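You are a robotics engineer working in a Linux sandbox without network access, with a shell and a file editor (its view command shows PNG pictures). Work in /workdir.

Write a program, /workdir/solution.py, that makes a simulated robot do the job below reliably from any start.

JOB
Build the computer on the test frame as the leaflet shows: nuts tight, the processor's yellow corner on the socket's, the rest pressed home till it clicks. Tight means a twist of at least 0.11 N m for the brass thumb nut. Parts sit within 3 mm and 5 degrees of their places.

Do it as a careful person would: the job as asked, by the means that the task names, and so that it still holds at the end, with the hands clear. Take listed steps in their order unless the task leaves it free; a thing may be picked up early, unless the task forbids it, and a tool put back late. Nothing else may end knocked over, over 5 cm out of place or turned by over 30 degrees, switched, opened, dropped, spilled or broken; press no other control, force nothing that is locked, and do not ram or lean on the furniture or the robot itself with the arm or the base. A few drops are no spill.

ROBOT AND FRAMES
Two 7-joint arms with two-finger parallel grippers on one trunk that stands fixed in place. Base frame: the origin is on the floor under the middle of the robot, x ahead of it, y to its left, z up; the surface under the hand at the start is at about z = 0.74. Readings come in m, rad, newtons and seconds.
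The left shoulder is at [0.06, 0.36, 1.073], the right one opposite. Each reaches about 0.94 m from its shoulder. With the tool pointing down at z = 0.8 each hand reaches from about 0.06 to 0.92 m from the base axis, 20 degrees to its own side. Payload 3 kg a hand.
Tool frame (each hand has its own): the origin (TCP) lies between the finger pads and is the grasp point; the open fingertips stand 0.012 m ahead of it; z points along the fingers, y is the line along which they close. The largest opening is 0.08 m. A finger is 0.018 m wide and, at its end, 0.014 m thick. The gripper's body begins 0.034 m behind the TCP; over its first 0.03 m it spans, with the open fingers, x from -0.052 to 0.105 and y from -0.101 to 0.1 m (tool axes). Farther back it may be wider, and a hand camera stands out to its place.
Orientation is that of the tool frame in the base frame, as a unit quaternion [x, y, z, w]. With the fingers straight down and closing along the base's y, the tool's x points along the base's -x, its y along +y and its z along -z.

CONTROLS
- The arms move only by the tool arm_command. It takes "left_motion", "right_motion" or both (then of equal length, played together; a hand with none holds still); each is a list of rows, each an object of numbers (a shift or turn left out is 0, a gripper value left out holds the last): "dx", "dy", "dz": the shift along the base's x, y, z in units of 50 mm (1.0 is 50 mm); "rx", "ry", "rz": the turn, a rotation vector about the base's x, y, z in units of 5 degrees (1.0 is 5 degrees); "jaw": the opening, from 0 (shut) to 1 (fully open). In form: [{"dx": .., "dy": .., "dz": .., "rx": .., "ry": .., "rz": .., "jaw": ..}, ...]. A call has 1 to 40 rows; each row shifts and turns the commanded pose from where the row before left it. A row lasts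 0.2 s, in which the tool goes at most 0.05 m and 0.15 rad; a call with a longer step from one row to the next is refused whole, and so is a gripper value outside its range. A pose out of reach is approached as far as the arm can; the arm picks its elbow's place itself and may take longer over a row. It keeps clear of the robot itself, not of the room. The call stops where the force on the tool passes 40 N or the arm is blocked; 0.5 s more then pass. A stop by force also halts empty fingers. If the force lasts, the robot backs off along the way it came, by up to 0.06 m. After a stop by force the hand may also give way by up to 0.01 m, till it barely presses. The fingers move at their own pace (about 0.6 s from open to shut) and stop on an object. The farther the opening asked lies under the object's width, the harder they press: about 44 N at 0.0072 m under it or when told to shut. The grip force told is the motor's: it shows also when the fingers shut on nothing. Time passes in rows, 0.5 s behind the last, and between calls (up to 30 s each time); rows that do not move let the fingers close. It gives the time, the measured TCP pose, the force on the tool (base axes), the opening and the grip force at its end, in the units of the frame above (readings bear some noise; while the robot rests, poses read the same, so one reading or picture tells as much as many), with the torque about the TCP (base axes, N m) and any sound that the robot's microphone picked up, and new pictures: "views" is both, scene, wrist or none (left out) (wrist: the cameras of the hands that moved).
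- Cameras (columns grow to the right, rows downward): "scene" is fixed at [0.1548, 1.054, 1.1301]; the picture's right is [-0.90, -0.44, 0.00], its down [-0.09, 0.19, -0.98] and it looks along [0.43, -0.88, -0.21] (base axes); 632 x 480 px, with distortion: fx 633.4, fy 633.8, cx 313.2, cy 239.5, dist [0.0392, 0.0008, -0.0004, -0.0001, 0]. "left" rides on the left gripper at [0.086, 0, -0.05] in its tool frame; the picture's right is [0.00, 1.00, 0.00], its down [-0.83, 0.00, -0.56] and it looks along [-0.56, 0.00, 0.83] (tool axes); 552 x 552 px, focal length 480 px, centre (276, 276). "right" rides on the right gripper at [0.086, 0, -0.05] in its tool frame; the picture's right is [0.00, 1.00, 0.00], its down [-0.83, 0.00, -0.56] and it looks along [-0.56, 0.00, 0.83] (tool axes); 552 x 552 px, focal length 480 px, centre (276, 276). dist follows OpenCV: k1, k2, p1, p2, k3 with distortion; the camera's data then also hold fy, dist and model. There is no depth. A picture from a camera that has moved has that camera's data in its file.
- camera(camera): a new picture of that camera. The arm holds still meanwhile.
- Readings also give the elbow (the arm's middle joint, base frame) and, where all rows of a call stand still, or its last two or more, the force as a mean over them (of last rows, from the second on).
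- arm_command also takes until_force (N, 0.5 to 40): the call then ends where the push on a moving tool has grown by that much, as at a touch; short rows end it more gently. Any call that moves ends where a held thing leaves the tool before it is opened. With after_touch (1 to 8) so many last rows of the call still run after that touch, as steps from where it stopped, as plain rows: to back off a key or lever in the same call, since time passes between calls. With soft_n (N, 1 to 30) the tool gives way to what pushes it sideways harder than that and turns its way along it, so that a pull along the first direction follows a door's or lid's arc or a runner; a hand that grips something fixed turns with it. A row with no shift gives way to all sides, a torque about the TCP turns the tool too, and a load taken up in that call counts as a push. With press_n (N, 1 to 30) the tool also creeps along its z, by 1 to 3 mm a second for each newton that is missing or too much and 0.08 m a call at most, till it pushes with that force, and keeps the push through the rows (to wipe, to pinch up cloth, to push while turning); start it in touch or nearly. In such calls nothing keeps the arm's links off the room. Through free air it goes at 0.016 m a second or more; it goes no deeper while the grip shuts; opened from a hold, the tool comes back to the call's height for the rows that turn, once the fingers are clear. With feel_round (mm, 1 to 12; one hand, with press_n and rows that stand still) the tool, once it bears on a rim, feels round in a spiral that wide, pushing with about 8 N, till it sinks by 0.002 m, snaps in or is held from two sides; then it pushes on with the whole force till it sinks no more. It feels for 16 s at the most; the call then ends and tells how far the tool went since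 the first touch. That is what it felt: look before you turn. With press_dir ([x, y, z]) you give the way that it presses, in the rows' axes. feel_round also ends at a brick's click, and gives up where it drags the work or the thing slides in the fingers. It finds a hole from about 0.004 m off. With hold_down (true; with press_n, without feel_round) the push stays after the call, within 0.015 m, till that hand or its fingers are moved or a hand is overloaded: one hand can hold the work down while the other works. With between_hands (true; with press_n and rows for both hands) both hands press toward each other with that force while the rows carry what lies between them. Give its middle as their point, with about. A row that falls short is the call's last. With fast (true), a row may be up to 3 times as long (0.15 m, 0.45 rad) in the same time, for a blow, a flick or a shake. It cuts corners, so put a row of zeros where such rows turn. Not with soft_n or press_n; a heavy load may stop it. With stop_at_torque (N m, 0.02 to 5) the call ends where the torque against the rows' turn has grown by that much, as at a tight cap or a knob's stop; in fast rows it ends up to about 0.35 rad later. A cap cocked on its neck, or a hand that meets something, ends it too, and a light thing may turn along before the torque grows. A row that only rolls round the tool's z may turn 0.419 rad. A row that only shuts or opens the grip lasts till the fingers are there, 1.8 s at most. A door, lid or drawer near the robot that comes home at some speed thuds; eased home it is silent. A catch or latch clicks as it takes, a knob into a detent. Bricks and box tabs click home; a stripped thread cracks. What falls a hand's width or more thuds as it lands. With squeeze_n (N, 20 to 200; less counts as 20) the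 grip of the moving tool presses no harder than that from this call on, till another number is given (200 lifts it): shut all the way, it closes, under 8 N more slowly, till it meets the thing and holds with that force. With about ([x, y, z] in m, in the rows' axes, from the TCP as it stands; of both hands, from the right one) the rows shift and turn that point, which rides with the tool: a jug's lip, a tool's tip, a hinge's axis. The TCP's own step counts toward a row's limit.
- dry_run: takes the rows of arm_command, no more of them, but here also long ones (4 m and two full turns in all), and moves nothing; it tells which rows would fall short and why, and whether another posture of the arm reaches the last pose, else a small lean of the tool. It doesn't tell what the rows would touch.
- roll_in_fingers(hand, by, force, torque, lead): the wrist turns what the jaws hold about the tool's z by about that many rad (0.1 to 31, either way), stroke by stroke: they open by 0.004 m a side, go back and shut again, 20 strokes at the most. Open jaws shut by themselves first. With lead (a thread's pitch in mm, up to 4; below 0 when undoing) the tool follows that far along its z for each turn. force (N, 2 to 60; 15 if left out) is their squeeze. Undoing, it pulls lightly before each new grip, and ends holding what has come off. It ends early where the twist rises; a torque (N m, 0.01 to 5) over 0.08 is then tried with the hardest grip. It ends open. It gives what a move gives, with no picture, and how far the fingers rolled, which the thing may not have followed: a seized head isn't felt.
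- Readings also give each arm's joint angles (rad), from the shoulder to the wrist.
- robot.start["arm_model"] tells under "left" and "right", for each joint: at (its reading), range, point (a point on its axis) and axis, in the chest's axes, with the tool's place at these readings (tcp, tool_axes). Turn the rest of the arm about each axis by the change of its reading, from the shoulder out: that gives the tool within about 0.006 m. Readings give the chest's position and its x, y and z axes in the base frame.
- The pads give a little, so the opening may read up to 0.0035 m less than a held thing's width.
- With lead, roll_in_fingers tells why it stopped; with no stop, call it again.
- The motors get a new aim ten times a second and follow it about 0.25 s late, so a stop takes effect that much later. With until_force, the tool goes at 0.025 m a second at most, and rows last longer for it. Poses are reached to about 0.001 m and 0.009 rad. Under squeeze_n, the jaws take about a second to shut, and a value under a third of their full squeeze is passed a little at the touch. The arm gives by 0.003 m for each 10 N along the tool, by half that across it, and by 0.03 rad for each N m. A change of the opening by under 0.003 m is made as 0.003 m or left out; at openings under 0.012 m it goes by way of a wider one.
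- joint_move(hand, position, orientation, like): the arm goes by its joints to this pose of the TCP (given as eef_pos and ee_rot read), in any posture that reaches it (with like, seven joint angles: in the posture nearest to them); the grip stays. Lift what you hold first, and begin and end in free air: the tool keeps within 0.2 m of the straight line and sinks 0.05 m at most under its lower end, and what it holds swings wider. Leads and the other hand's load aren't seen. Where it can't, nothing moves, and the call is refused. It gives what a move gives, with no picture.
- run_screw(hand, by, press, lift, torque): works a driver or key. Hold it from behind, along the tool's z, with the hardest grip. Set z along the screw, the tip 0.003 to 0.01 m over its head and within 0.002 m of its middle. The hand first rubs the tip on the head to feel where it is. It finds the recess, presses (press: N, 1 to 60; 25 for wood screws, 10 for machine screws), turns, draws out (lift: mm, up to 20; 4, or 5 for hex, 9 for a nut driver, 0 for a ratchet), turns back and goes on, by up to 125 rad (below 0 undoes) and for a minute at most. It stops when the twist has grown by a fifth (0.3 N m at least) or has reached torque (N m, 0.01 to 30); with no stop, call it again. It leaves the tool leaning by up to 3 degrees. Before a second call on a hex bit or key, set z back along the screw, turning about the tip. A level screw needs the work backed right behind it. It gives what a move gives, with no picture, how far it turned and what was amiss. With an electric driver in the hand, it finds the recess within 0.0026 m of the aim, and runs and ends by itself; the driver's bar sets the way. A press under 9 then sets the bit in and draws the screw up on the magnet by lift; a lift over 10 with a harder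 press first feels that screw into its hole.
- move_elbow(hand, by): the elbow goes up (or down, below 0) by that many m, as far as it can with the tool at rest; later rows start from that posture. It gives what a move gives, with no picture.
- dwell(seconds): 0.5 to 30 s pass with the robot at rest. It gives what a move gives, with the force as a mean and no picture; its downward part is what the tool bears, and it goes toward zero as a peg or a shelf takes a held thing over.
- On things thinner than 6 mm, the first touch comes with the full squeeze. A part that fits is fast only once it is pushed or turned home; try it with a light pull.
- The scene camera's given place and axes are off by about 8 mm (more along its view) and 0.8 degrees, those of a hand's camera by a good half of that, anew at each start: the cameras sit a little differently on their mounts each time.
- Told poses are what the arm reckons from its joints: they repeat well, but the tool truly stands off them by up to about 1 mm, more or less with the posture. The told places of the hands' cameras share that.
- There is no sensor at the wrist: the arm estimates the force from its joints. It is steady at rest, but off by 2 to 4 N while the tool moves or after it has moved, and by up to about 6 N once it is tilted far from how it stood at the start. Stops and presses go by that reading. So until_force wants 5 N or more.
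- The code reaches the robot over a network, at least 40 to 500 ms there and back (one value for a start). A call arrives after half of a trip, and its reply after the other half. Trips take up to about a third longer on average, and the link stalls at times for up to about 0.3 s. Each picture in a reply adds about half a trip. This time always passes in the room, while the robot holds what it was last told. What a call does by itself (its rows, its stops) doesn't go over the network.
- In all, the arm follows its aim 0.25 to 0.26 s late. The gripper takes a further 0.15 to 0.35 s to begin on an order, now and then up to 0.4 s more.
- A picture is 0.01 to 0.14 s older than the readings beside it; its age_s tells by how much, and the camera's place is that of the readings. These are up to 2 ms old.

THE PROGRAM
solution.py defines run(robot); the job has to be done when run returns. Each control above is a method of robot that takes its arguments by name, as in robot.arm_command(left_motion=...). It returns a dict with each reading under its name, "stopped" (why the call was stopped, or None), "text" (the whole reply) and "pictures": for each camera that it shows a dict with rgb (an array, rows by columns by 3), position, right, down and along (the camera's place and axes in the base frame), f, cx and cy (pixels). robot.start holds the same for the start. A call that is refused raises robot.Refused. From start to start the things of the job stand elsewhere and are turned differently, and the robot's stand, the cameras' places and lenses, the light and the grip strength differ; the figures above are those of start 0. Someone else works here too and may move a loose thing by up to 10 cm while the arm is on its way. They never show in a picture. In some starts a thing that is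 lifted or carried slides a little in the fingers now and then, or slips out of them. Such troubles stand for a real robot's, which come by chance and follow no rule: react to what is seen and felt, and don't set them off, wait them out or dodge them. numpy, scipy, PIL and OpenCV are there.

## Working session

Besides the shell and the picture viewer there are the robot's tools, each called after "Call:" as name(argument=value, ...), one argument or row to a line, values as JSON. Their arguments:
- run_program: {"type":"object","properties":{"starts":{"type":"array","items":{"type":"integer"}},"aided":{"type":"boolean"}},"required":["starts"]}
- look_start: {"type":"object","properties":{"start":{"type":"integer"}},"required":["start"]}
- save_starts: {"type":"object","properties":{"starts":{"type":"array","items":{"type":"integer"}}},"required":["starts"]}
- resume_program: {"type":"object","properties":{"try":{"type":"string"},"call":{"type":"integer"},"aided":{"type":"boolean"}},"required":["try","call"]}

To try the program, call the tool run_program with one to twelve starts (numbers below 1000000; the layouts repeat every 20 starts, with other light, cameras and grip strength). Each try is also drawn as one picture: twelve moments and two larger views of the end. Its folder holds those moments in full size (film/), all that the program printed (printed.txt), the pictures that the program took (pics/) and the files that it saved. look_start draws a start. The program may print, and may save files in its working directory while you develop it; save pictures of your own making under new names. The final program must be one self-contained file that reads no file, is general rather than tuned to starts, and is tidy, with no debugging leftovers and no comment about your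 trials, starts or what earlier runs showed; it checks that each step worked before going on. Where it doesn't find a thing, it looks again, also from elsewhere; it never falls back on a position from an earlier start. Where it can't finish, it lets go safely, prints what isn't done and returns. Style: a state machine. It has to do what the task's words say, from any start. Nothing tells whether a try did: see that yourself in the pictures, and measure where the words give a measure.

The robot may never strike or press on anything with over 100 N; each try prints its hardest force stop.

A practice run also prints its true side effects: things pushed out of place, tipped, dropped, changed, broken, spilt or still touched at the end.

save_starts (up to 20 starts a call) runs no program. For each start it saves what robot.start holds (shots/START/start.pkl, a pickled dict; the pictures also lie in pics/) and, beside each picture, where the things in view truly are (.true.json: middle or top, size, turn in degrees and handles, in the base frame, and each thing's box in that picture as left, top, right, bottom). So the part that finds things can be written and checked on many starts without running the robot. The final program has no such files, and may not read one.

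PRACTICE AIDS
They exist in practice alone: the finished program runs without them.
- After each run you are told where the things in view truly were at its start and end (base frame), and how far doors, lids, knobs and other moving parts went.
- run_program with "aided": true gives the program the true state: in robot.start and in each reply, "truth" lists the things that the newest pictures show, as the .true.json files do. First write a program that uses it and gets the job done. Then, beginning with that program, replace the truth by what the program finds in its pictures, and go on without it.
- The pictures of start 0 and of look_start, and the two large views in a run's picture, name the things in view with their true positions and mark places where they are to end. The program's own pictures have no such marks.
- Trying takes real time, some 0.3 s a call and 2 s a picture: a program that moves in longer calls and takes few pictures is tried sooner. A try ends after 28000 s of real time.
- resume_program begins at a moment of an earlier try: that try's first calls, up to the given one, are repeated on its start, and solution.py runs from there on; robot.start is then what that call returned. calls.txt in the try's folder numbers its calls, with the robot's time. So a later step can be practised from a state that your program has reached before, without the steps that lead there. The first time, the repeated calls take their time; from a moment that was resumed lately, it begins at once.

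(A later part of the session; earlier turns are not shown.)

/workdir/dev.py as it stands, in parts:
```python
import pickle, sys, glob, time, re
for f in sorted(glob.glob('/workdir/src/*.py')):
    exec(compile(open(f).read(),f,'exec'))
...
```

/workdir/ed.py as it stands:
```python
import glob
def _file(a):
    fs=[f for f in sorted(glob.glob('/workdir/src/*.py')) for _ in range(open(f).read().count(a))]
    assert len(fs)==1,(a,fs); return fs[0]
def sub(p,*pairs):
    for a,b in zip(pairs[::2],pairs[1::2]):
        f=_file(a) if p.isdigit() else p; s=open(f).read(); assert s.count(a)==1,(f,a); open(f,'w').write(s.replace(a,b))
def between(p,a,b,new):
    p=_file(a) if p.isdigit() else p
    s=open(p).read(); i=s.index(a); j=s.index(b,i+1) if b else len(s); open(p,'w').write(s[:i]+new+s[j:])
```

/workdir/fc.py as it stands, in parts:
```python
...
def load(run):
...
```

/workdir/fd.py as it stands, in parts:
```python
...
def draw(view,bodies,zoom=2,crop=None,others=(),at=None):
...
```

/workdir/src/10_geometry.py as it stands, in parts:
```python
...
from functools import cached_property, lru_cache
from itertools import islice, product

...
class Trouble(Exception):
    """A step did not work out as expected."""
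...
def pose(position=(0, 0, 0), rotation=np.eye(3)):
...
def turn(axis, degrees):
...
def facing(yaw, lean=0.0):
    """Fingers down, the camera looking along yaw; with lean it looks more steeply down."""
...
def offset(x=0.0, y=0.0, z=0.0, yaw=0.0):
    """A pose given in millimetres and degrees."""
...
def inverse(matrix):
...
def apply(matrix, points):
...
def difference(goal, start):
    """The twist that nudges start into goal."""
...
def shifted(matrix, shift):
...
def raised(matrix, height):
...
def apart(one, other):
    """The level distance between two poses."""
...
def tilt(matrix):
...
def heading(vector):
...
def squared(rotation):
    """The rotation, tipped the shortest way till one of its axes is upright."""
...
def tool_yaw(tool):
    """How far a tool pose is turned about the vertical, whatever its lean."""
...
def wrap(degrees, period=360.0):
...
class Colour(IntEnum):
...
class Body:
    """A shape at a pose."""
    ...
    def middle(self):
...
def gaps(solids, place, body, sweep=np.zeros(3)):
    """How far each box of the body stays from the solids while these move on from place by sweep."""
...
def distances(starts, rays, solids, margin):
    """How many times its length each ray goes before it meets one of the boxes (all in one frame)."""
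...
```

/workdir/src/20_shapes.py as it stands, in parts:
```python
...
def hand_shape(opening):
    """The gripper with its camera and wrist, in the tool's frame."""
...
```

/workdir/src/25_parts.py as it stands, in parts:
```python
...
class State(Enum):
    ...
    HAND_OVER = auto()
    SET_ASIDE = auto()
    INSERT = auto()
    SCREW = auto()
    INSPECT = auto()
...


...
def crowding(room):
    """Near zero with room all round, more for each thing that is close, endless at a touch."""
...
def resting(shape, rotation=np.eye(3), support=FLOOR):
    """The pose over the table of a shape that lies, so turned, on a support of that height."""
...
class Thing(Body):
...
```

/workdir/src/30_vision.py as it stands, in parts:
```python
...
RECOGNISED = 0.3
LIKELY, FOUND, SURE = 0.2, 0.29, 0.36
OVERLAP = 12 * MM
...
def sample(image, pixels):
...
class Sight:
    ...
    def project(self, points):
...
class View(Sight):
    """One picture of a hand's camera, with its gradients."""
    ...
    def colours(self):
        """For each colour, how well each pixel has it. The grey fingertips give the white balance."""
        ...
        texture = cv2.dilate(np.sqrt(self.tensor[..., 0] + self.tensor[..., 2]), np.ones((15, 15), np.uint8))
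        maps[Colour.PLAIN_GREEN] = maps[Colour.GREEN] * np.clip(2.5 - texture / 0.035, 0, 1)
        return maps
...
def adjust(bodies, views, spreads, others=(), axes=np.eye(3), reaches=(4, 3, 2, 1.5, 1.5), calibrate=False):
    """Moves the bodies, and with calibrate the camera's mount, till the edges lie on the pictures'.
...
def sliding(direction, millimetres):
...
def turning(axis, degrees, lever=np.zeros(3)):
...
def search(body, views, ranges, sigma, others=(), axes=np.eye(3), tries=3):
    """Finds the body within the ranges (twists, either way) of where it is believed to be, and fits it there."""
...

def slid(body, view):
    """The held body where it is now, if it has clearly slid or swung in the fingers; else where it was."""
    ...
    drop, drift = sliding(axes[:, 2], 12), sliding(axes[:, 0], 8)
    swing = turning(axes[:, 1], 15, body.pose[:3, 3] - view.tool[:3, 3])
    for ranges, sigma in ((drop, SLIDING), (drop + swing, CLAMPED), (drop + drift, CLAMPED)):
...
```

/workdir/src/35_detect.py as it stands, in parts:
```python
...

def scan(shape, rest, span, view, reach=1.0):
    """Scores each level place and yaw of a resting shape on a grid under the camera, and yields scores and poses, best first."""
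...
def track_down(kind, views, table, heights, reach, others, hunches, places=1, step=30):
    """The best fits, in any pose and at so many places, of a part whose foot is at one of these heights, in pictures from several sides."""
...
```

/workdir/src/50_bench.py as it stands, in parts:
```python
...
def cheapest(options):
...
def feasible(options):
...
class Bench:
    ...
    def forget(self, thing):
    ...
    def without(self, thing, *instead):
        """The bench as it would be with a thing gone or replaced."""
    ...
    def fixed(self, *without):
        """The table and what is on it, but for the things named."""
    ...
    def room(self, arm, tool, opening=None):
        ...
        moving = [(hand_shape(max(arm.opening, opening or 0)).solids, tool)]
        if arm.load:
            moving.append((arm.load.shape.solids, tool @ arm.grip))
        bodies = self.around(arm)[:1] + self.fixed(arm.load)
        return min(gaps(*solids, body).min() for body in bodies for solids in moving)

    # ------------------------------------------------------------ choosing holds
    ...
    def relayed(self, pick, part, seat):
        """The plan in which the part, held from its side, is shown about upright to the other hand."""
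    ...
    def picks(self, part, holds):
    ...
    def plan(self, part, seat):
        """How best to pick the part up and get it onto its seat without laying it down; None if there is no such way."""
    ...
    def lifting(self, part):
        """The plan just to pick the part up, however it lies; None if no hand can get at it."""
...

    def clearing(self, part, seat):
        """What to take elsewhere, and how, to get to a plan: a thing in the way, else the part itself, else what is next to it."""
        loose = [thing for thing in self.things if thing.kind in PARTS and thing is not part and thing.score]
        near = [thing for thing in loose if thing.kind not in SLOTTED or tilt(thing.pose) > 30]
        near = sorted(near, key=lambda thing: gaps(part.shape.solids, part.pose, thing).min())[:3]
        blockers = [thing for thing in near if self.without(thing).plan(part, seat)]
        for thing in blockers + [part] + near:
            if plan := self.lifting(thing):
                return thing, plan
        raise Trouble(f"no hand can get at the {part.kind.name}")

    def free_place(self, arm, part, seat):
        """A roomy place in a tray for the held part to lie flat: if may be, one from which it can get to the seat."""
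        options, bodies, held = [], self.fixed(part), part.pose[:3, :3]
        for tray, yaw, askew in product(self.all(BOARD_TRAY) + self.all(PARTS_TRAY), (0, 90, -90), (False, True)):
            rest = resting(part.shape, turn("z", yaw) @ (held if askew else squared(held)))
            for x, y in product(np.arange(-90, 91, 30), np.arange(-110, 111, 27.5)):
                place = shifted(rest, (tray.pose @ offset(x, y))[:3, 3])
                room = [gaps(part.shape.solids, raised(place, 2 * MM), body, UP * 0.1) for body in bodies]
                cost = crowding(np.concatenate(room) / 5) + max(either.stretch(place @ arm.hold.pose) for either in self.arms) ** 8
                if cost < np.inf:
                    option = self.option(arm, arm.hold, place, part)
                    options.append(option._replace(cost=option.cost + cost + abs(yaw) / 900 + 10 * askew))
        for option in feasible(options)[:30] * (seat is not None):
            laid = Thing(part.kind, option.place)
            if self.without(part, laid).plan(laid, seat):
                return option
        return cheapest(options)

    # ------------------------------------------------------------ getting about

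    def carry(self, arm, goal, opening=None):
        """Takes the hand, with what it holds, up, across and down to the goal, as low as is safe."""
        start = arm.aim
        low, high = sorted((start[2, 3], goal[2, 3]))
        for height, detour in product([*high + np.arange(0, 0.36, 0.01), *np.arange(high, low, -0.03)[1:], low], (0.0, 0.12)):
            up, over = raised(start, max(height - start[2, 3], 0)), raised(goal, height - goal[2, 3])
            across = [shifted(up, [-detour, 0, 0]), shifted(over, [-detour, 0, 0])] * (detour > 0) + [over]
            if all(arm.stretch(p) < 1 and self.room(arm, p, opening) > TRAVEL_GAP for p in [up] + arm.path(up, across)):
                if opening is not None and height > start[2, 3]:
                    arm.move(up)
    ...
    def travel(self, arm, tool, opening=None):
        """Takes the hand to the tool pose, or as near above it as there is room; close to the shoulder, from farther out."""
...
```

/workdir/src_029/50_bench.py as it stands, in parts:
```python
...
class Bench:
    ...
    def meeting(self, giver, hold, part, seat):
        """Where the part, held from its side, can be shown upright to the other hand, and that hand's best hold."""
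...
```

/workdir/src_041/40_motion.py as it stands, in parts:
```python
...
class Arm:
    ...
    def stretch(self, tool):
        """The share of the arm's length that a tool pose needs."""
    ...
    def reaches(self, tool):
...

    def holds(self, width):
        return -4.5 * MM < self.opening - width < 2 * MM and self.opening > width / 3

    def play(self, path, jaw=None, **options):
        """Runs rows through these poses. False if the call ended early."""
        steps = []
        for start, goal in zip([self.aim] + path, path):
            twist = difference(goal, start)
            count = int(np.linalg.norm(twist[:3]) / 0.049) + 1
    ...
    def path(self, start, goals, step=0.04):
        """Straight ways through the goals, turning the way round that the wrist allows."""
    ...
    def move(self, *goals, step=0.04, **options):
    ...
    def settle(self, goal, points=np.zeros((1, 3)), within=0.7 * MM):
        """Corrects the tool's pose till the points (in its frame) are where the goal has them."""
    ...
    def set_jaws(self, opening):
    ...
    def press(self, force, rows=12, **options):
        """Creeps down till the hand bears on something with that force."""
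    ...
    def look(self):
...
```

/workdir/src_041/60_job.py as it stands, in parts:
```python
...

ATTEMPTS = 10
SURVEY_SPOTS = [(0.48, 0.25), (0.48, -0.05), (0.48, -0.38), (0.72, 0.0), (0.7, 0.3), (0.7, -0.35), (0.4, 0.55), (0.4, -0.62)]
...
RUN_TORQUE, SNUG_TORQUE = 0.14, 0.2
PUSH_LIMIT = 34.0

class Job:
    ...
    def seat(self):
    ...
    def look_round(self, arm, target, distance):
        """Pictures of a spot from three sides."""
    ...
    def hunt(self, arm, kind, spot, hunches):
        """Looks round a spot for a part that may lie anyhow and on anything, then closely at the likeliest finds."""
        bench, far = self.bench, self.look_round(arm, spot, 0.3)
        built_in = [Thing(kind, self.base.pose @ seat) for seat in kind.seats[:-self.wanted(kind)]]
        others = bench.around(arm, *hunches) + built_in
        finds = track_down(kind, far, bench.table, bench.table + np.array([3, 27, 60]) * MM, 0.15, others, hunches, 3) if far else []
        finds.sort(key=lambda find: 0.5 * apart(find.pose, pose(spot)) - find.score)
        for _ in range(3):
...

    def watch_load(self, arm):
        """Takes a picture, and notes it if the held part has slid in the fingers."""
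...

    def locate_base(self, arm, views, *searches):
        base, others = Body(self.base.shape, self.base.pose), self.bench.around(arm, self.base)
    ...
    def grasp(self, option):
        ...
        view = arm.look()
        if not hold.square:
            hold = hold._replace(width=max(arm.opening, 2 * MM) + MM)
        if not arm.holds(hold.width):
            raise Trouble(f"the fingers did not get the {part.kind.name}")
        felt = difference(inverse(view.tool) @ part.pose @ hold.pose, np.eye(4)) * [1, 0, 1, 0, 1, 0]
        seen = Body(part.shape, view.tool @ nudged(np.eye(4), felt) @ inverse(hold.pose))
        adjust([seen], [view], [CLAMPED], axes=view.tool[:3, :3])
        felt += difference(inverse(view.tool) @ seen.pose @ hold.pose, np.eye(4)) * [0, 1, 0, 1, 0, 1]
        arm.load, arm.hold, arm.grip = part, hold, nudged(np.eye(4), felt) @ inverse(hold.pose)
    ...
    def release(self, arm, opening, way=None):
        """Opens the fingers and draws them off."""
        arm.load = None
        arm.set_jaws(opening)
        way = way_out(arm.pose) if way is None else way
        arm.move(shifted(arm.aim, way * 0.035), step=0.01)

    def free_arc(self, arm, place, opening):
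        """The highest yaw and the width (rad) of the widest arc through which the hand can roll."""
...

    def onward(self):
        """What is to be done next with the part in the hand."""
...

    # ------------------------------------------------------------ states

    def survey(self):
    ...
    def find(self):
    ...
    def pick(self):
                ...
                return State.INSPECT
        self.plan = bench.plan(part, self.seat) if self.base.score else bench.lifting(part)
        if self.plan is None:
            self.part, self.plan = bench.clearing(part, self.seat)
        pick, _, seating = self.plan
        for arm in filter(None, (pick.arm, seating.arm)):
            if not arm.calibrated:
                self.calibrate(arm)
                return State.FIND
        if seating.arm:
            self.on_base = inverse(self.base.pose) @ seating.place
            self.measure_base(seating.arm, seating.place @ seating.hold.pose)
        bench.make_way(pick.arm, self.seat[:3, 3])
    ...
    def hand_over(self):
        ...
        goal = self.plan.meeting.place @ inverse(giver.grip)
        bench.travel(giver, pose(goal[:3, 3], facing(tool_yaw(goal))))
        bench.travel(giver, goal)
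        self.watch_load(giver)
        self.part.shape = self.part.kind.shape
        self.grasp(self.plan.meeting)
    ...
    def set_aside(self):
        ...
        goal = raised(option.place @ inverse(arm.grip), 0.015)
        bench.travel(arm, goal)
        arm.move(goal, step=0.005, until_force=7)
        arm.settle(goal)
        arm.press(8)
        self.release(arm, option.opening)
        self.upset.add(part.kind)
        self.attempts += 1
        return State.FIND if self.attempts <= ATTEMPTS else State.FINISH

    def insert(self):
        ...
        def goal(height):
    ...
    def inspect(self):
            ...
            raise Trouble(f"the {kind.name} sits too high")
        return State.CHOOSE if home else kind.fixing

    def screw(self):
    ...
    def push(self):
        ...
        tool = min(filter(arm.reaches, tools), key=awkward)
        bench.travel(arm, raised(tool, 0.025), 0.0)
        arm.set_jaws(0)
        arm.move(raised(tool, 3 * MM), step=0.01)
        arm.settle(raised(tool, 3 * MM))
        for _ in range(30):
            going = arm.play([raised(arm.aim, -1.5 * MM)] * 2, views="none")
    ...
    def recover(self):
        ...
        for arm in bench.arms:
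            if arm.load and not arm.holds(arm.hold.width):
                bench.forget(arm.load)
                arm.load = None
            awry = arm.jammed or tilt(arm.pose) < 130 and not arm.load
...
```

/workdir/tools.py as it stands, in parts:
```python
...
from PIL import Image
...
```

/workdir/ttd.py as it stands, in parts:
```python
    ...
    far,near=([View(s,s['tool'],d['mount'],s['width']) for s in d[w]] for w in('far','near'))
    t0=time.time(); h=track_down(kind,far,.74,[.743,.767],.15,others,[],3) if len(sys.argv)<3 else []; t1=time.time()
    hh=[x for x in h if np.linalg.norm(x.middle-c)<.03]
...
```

```bash
cd /workdir && cat > e2.py <<'E'
from ed import *
sub('30','np.clip(2.5 - texture / 0.035, 0, 1)','np.clip(2.75 - texture / 0.04, 0, 1)',
 'LIKELY, FOUND, SURE = 0.2, 0.29, 0.36','LIKELY, FOUND, SURE, PLAIN_TO_SEE = 0.2, 0.29, 0.36, 0.52',
 'def slid(body, view):','def slid(body, view, degrees):',
 'swing = turning(axes[:, 1], 15, body.pose','swing = turning(axes[:, 1], degrees, body.pose')
sub('35','''def scan(shape, rest''','''def misturned(processor, views):
    """Whether the processor's yellow mark shows at another corner than it should."""
    marks = [apply(processor.pose @ offset(yaw=yaw), PROCESSOR.shape.paint[Colour.YELLOW]) for yaw in (0, 90, 180, 270)]
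    shows = np.max([sample(view.colours[Colour.YELLOW], view.project(np.array(marks))).mean(1) for view in views], axis=0)
    return shows.max() > shows[0] + 0.4


def scan(shape, rest''')
sub('25','''    SET_ASIDE = auto()
''','''    SET_ASIDE = auto()
    DRAG = auto()
''')
sub('40','''    def holds(self, width):
        return -4.5 * MM < self.opening - width < 2 * MM and self.opening > width / 3
''','''    def holds(self, width):
        """Whether the fingers stand as on a thing of that width, or on a somewhat narrower step of it."""
        return max(min(width - 4.5 * MM, 0.7 * width), width / 3) < self.opening < width + 2 * MM

    @property
    def shut(self):
        return self.opening < 0.7 * MM
''')
between('50','''    def clearing(self''','''    # ------------------------------------------------------------ getting about''','''    def clearing(self, part, seat):
        """What to take elsewhere, and how, to get nearer to a plan: a thing in the way, else the part itself."""
        loose = [thing for thing in self.things if thing.kind in PARTS and thing is not part and thing.score]
        near = [thing for thing in loose if thing.kind not in SLOTTED or tilt(thing.pose) > 30]
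        near = sorted(near, key=lambda thing: gaps(part.shape.solids, part.pose, thing).min())[:3]
        blockers = [thing for thing in near if self.without(thing).plan(part, seat)]
        for thing in chain(blockers, [part], (thing for thing in near if self.without(thing).lifting(part))):
            if plan := self.lifting(thing):
                return thing, plan
        return part, None

    def dragging(self, part):
        """The arm, its pose with shut fingertips on the part, and the shift that draws the part to where it can be picked up."""
        bodies, lifted, choices = self.fixed(part), raised(part.pose, 1.5 * MM), []
        front = min(thing.pose[0, 3] for thing in self.things if thing.kind not in PARTS) - 0.09

        def room(solids, place, sweep):
            return np.concatenate([gaps(solids, place, body, sweep) for body in bodies])

        over = part.middle + UP * 0.2
        depth = distances(apply(inverse(part.pose), over), -part.pose[2:3, :3], part.shape.solids, 0)[0]
        tips, aligned = over + UP * (12 * MM - depth), heading(min(squared(part.pose[:3, :3]).T, key=lambda axis: abs(axis[2])))
        least = np.minimum(room(part.shape.solids, lifted, np.zeros(3)), MM) - 0.5 * MM
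        for length, angle in product((0.025, 0.05, 0.08, 0.12), aligned + np.arange(0, 360, 45)):
            shift = length * turn("z", angle)[:, 0]
            moved = Thing(part.kind, shifted(part.pose, shift))
            if moved.middle[0] > min(front, part.middle[0] - 0.01) and (room(part.shape.solids, lifted, shift) > least).all():
                for pick in self.without(part).picks(moved, part.kind.holds + part.kind.any_holds)[:1]:
                    for arm, yaw in product(self.arms, aligned + np.arange(0, 360, 45)):
                        tool, hand = pose(tips, facing(yaw)), hand_shape(0).solids
                        if arm.reaches(tool) and arm.reaches(shifted(tool, shift)):
                            crowded = crowding(np.r_[room(hand, tool, shift), room(hand, tool, UP * 0.06)])
                            choices.append((pick.cost + crowded + 10 * length + arm.stretch(tool), arm, tool, shift))
        cost, *choice = min(choices, key=lambda choice: choice[0], default=[np.inf])
        if cost == np.inf:
            raise Trouble(f"no hand can get at the {part.kind.name}")
        return choice

    def free_place(self, arm, part, seat):
        """A roomy place in a tray for the held part to lie flat: if may be, one from which it can get to the seat."""
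        options, bodies, held = [], self.fixed(part), part.pose[:3, :3]
        along = heading(min(squared(held).T, key=lambda axis: abs(axis[2])))
        for tray, yaw, askew in product(self.all(BOARD_TRAY) + self.all(PARTS_TRAY), (0, 90, -90, 180), (False, True)):
            yaw += wrap(heading(tray.pose[:3, 0]) - along, 90)
            rest = resting(part.shape, turn("z", yaw) @ (held if askew else squared(held)))
            drop = max((FLOOR + 1) * MM - Body(hand_shape(arm.hold.width + 8 * MM), rest @ arm.hold.pose).foot, 0)
            for x, y in product(np.arange(-90, 91, 30), np.arange(-110, 111, 27.5)):
                place = shifted(rest, (tray.pose @ offset(x, y))[:3, 3])
                room = [gaps(part.shape.solids, raised(place, 2 * MM), body, UP * 0.1) for body in bodies]
                cost = crowding(np.concatenate(room) / 5) + max(either.stretch(place @ arm.hold.pose) for either in self.arms) ** 8
                if cost < np.inf:
                    option = self.option(arm, arm.hold, raised(place, drop), part)
                    options.append(option._replace(cost=option.cost + cost + abs(yaw) / 900 + 10 * askew + 100 * drop, place=place))
        for option in feasible(options)[:30] * (seat is not None):
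            laid = Thing(part.kind, option.place)
            if self.without(part, laid).plan(laid, seat):
                return option
        return cheapest(options)

''')
sub('10','from itertools import islice, product','from itertools import chain, islice, product')
sub('60','ATTEMPTS = 10','ATTEMPTS = 12','PUSH_LIMIT = 34.0','PUSH_LIMIT, DRAG_FORCE = 34.0, 10.0',
'''        bench, far = self.bench, self.look_round(arm, spot, 0.3)
''','''        bench, far, finds = self.bench, self.look_round(arm, spot, 0.3), []
''',
'''        finds = track_down(kind, far, bench.table, bench.table + np.array([3, 27, 60]) * MM, 0.15, others, hunches, 3) if far else []
''','''        for step in (90, 30):
            if far and not any(find.score >= PLAIN_TO_SEE and apart(find.pose, pose(spot)) < 0.09 for find in finds):
                finds = track_down(kind, far, bench.table, bench.table + np.array([3, 27, 60]) * MM, 0.15, others, hunches, 3, step)
''')
between('60','''    def watch_load(self, arm):''','''    def locate_base''','''    def watch_load(self, arm, degrees=15):
        """Takes a picture, and notes it if the held part has slid in the fingers, or swung by up to so many degrees."""
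        view, part = arm.look(), arm.load
        if arm.shut:
            raise Trouble(f"the {part.kind.name} has slipped out")
        view.load = slid(Body(arm.likeness, part.pose), view, degrees)
        if view.load.support < RECOGNISED / 3:
            self.adopt(Plan(self.plan.pick))
            raise Trouble(f"the {part.kind.name} lies askew in the fingers")
        part.pose, arm.grip = view.load.pose, inverse(view.tool) @ view.load.pose
        return view

''')
sub('60','''        if not hold.square:
            hold = hold._replace(width=max(arm.opening, 2 * MM) + MM)
        if not arm.holds(hold.width):
            raise Trouble(f"the fingers did not get the {part.kind.name}")
''','''        if arm.shut or hold.square and not arm.holds(hold.width):
            raise Trouble(f"the fingers did not get the {part.kind.name}")
''',
'''        adjust([seen], [view], [CLAMPED], axes=view.tool[:3, :3])
''','''        if abs(hold.width - arm.opening) > 4.5 * MM:
            search(seen, [view], sliding(view.tool[:3, 1], (hold.width - arm.opening) / 2 / MM), CLAMPED, axes=view.tool[:3, :3])
            hold = hold._replace(width=arm.opening + MM)
        adjust([seen], [view], [CLAMPED], axes=view.tool[:3, :3])
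''',
'''        arm.set_jaws(opening)
        way = way_out''','''        arm.set_jaws(max(opening, arm.opening + 3 * MM))
        way = way_out''',
'''    def onward(self):''','''    def adopt(self, plan):
        """Takes up a plan, and notes where on the frame or board it is to end."""
        self.plan = plan
        if plan.seating.arm:
            self.on_base = inverse(self.base.pose) @ plan.seating.place

    def onward(self):''',
'''        self.plan = bench.plan(part, self.seat) if self.base.score else bench.lifting(part)
        if self.plan is None:
            self.part, self.plan = bench.clearing(part, self.seat)
        pick, _, seating = self.plan
''','''        plan = bench.plan(part, self.seat) if self.base.score else bench.lifting(part)
        if plan is None:
            self.part, plan = bench.clearing(part, self.seat)
        if plan is None:
            return State.DRAG
        self.adopt(plan)
        pick, _, seating = plan
''',
'''            self.on_base = inverse(self.base.pose) @ seating.place
''','',
'''        bench.travel(giver, pose(goal[:3, 3], facing(tool_yaw(goal))))
        bench.travel(giver, goal)
        self.watch_load(giver)
''','''        if tilt(giver.pose) > 130:
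            bench.travel(giver, pose(goal[:3, 3], facing(tool_yaw(goal))))
        bench.travel(giver, goal)
        self.watch_load(giver, 50)
        if np.linalg.norm(difference(giver.pose @ giver.grip, goal @ inverse(goal) @ self.plan.meeting.place)[3:]) > 0.12:
            self.adopt(bench.relayed(self.plan.pick._replace(hold=giver.hold._replace(pose=inverse(giver.grip))), self.part, self.seat))
            raise Trouble(f"the {self.part.kind.name} has swung in the fingers")
'''.replace('giver.pose @ giver.grip, goal @ inverse(goal) @ self.plan.meeting.place','self.part.pose, self.plan.meeting.place'),
'''        bench.travel(arm, goal)
        arm.move(goal, step=0.005, until_force=7)
        arm.settle(goal)
        arm.press(8)
        self.release(arm, option.opening)
        self.upset.add(part.kind)
        self.attempts += 1
        return State.FIND if self.attempts <= ATTEMPTS else State.FINISH
''','''        bench.travel(arm, raised(goal, 0.02))
        if arm.play(arm.path(arm.aim, [goal], 0.005), until_force=7):
            arm.settle(goal)
            arm.press(8)
        self.release(arm, option.opening)
        return self.afresh()

    def drag(self):
        """Draws a part that no hand can get at into the open, under the shut fingertips."""
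        arm, tool, shift = self.bench.dragging(self.part)
        self.bear_over(arm, tool)
        arm.press(DRAG_FORCE)
        arm.play(arm.path(arm.aim, [shifted(arm.aim, shift)], 0.004), press_n=DRAG_FORCE, press_dir=[0, 0, -1])
        self.part.pose = shifted(self.part.pose, (arm.pose[:3, 3] - tool[:3, 3]) * [1, 1, 0])
        arm.move(raised(arm.pose, 0.03))
        return self.afresh()
''',
'''        bench.travel(arm, raised(tool, 0.025), 0.0)
        arm.set_jaws(0)
        arm.move(raised(tool, 3 * MM), step=0.01)
        arm.settle(raised(tool, 3 * MM))
''','''        self.bear_over(arm, tool)
''',
'''    def free_arc(self''','''    def bear_over(self, arm, tool):
        """Brings the shut fingers to just above the tool pose."""
        self.bench.travel(arm, raised(tool, 0.025), 0.0)
        arm.set_jaws(0)
        arm.move(raised(tool, 3 * MM), step=0.01)
        arm.settle(raised(tool, 3 * MM))

    def free_arc(self''',
'''    # ------------------------------------------------------------ states
''','''    def afresh(self):
        """What is to be done next when a part has been put elsewhere."""
        self.upset.add(self.part.kind)
        self.attempts += 1
        return State.FIND if self.attempts <= ATTEMPTS else State.FINISH

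    # ------------------------------------------------------------ states
''',
'''        return State.CHOOSE if home else kind.fixing
''','''        if kind is PROCESSOR and misturned(part, views):
            raise Trouble("the processor's yellow corner is not on the socket's")
        return State.CHOOSE if home else kind.fixing
''',
'''            if arm.load and not arm.holds(arm.hold.width):
                bench.forget(arm.load)
''','''            if arm.load:
                arm.set_jaws(0)
            if arm.load and arm.shut:
                bench.forget(arm.load)
''')
E
python3 e2.py; sed -i 's/h=track_down(kind,far,.74,\[.743,.767\],.15,others,\[\],3) if len(sys.argv)<3 else \[\]/h=track_down(kind,far,.74,[.743,.767,.8],.15,others,[],3,90)/' ttd.py; (OMP_NUM_THREADS=1 python3 ttd.py "[69,70,71,72,73,74,75,76,77,78]" > tmp/o1.txt 2>&1 &) ; OMP_NUM_THREADS=1 /usr/bin/time -v python3 ttd.py "[12,22,5,23,55,44,61,3,10]" 2>&1 | grep -v "^\s" ; sleep 60; cat tmp/o1.txt
```

```text
bash: line 569: /usr/bin/time: No such file or directory
69 cooler 180 ok  far [178 1mm 0.62 0.62 513] near [179 2mm 0.51 0.58 852] [102 6mm 0.32 0.32 522] [87 7mm 0.31 0.31 388] 12+30s
```

```bash
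cd /workdir && echo "import resource; print('RSS MB',resource.getrusage(resource.RUSAGE_SELF).ru_maxrss/1024)" >> ttd.py; OMP_NUM_THREADS=1 python3 ttd.py "[12,22,5,23,55,44,61,3,10]" 2>&1 ; cat tmp/o1.txt
```

```text
12 cessor 180 ok  far [178 1mm 0.55 0.57 207] near [179 1mm 0.50 0.52 387] [179 1mm 0.50 0.52 387] [179 1mm 0.49 0.52 387] 24+32s
22 cessor 163 ok  far [163 0mm 0.55 0.55 197] near [163 0mm 0.46 0.51 323] [165 1mm 0.45 0.50 298] [165 1mm 0.45 0.50 298] 17+34s
5 cooler 90 BAD far [103 5mm 0.43 0.46 325] near [102 6mm 0.38 0.42 558] [21 3mm 0.36 0.36 447] [7 5mm 0.33 0.37 467] 10+26s
23 cooler 103 BAD far [165 8mm 0.27 0.36 286] near [90 4mm 0.38 0.38 664] [90 4mm 0.32 0.32 544] [90 5mm 0.25 0.34 578] 11+28s
55 cooler 90 ok  far [90 0mm 0.68 0.69 590] near [91 0mm 0.67 0.68 1158] [91 4mm 0.45 0.48 817] [1 5mm 0.34 0.46 585] 12+28s
44 cessor 14 ok  far [13 1mm 0.61 0.61 343] near [14 1mm 0.59 0.59 654] [26 2mm 0.29 0.29 288] [8 4mm 0.21 0.33 368] 19+35s
61 cessor 19 ok  far [18 1mm 0.69 0.69 385] near [18 1mm 0.67 0.67 743] [19 4mm 0.21 0.41 436] [15 5mm 0.19 0.38 429] 15+29s
3 mb nut 90 ok  far [89 1mm 0.38 0.42 98] near [90 1mm 0.40 0.40 229] [89 4mm 0.27 0.28 145] [93 1mm 0.23 0.24 140] 5+10s
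10 mb nut 180 ok  far [179 1mm 0.49 0.49 176] near [179 2mm 0.45 0.45 320] [58 3mm 0.23 0.31 187] [56 2mm 0.22 0.29 170] 6+10s
RSS MB 917.80078125
69 cooler 180 ok  far [178 1mm 0.62 0.62 513] near [179 2mm 0.51 0.58 852] [102 6mm 0.32 0.32 522] [87 7mm 0.31 0.31 388] 12+30s
70 cooler 180 ok  far [178 2mm 0.60 0.67 519] near [178 3mm 0.54 0.62 894] [163 3mm 0.39 0.39 586] [178 6mm 0.34 0.39 556] 11+29s
71 cooler 180 ok  far [179 2mm 0.57 0.65 487] near [178 3mm 0.55 0.64 879] [90 6mm 0.33 0.33 496] [91 6mm 0.32 0.32 446] 13+32s
72 cessor 26 ok  far [25 2mm 0.65 0.65 362] near [26 1mm 0.60 0.60 668] [165 39mm 0.27 0.27 197] [165 39mm 0.27 0.27 197] 19+36s
73 cessor -1 BAD far [89 213mm 0.23 0.23 71] near [171 7mm 0.16 0.42 190] [143 12mm 0.15 0.41 183] [151 42mm 0.12 0.22 144] 17+30s
74 cessor -1 BAD far [12 32mm 0.21 0.32 107] near [31 27mm 0.16 0.22 161] [16 33mm 0.13 0.23 159] [15 37mm 0.12 0.23 126] 17+31s
75 cessor 5 ok  far [4 1mm 0.67 0.67 375] near [5 1mm 0.60 0.60 664] [161 34mm 0.22 0.34 183] [5 4mm 0.21 0.42 470] 19+35s
76 module 90 ok  far [90 1mm 0.63 0.63 826] near [90 1mm 0.60 0.60 1579] [88 6mm 0.36 0.41 1040] [88 9mm 0.29 0.34 879] 14+41s
```

```bash
cd /workdir && sed 's#/workdir/src/#/workdir/src_041/#' dev.py > tmp/dev.py; cp fd.py tools.py ttd.py tmp/; sed -i 's/,3,90)/,3)/' tmp/ttd.py; (OMP_NUM_THREADS=1 python3 tmp/ttd.py "[5,23]" x) ; cat > t3.py <<'E'
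from fd import *
D=pickle.load(open('drops.pkl','rb')); ims=[]
for i in (5,23):
    d=D[i]; print(d['truth']); near=[View(s,s['tool'],d['mount'],s['width']) for s in d['near']]
    ims+=[draw(v,[Body(PROCESSOR.shape,pose([0,0,-5]))],3,500,at=d['truth']['centre']) for v in near]
mont(ims,3,'tmp/a.png')
E
OMP_NUM_THREADS=1 python3 t3.py
```

```text
5 cooler 90 BAD far [67 8mm 0.49 0.49 342] near [21 3mm 0.36 0.36 447] [119 8mm 0.34 0.36 288] [59 11mm 0.29 0.34 495] 54+22s
23 cooler 103 BAD far [117 8mm 0.41 0.41 229] near [90 4mm 0.41 0.41 667] [91 6mm 0.29 0.29 446] [118 8mm 0.24 0.24 319] 48+25s
RSS MB 849.23828125
{'name': 'copper chipset cooler', 'centre': [0.659, -0.018, 0.777], 'size': [0.028, 0.022, 0.016], 'yaw': 82.0, 'tilt': 90, 'foot_top_z': [0.766, 0.788]}
{'name': 'copper chipset cooler', 'centre': [0.753, 0.206, 0.755], 'size': [0.028, 0.022, 0.016], 'yaw': 104.0, 'tilt': 103, 'foot_top_z': [0.74, 0.771]}
```

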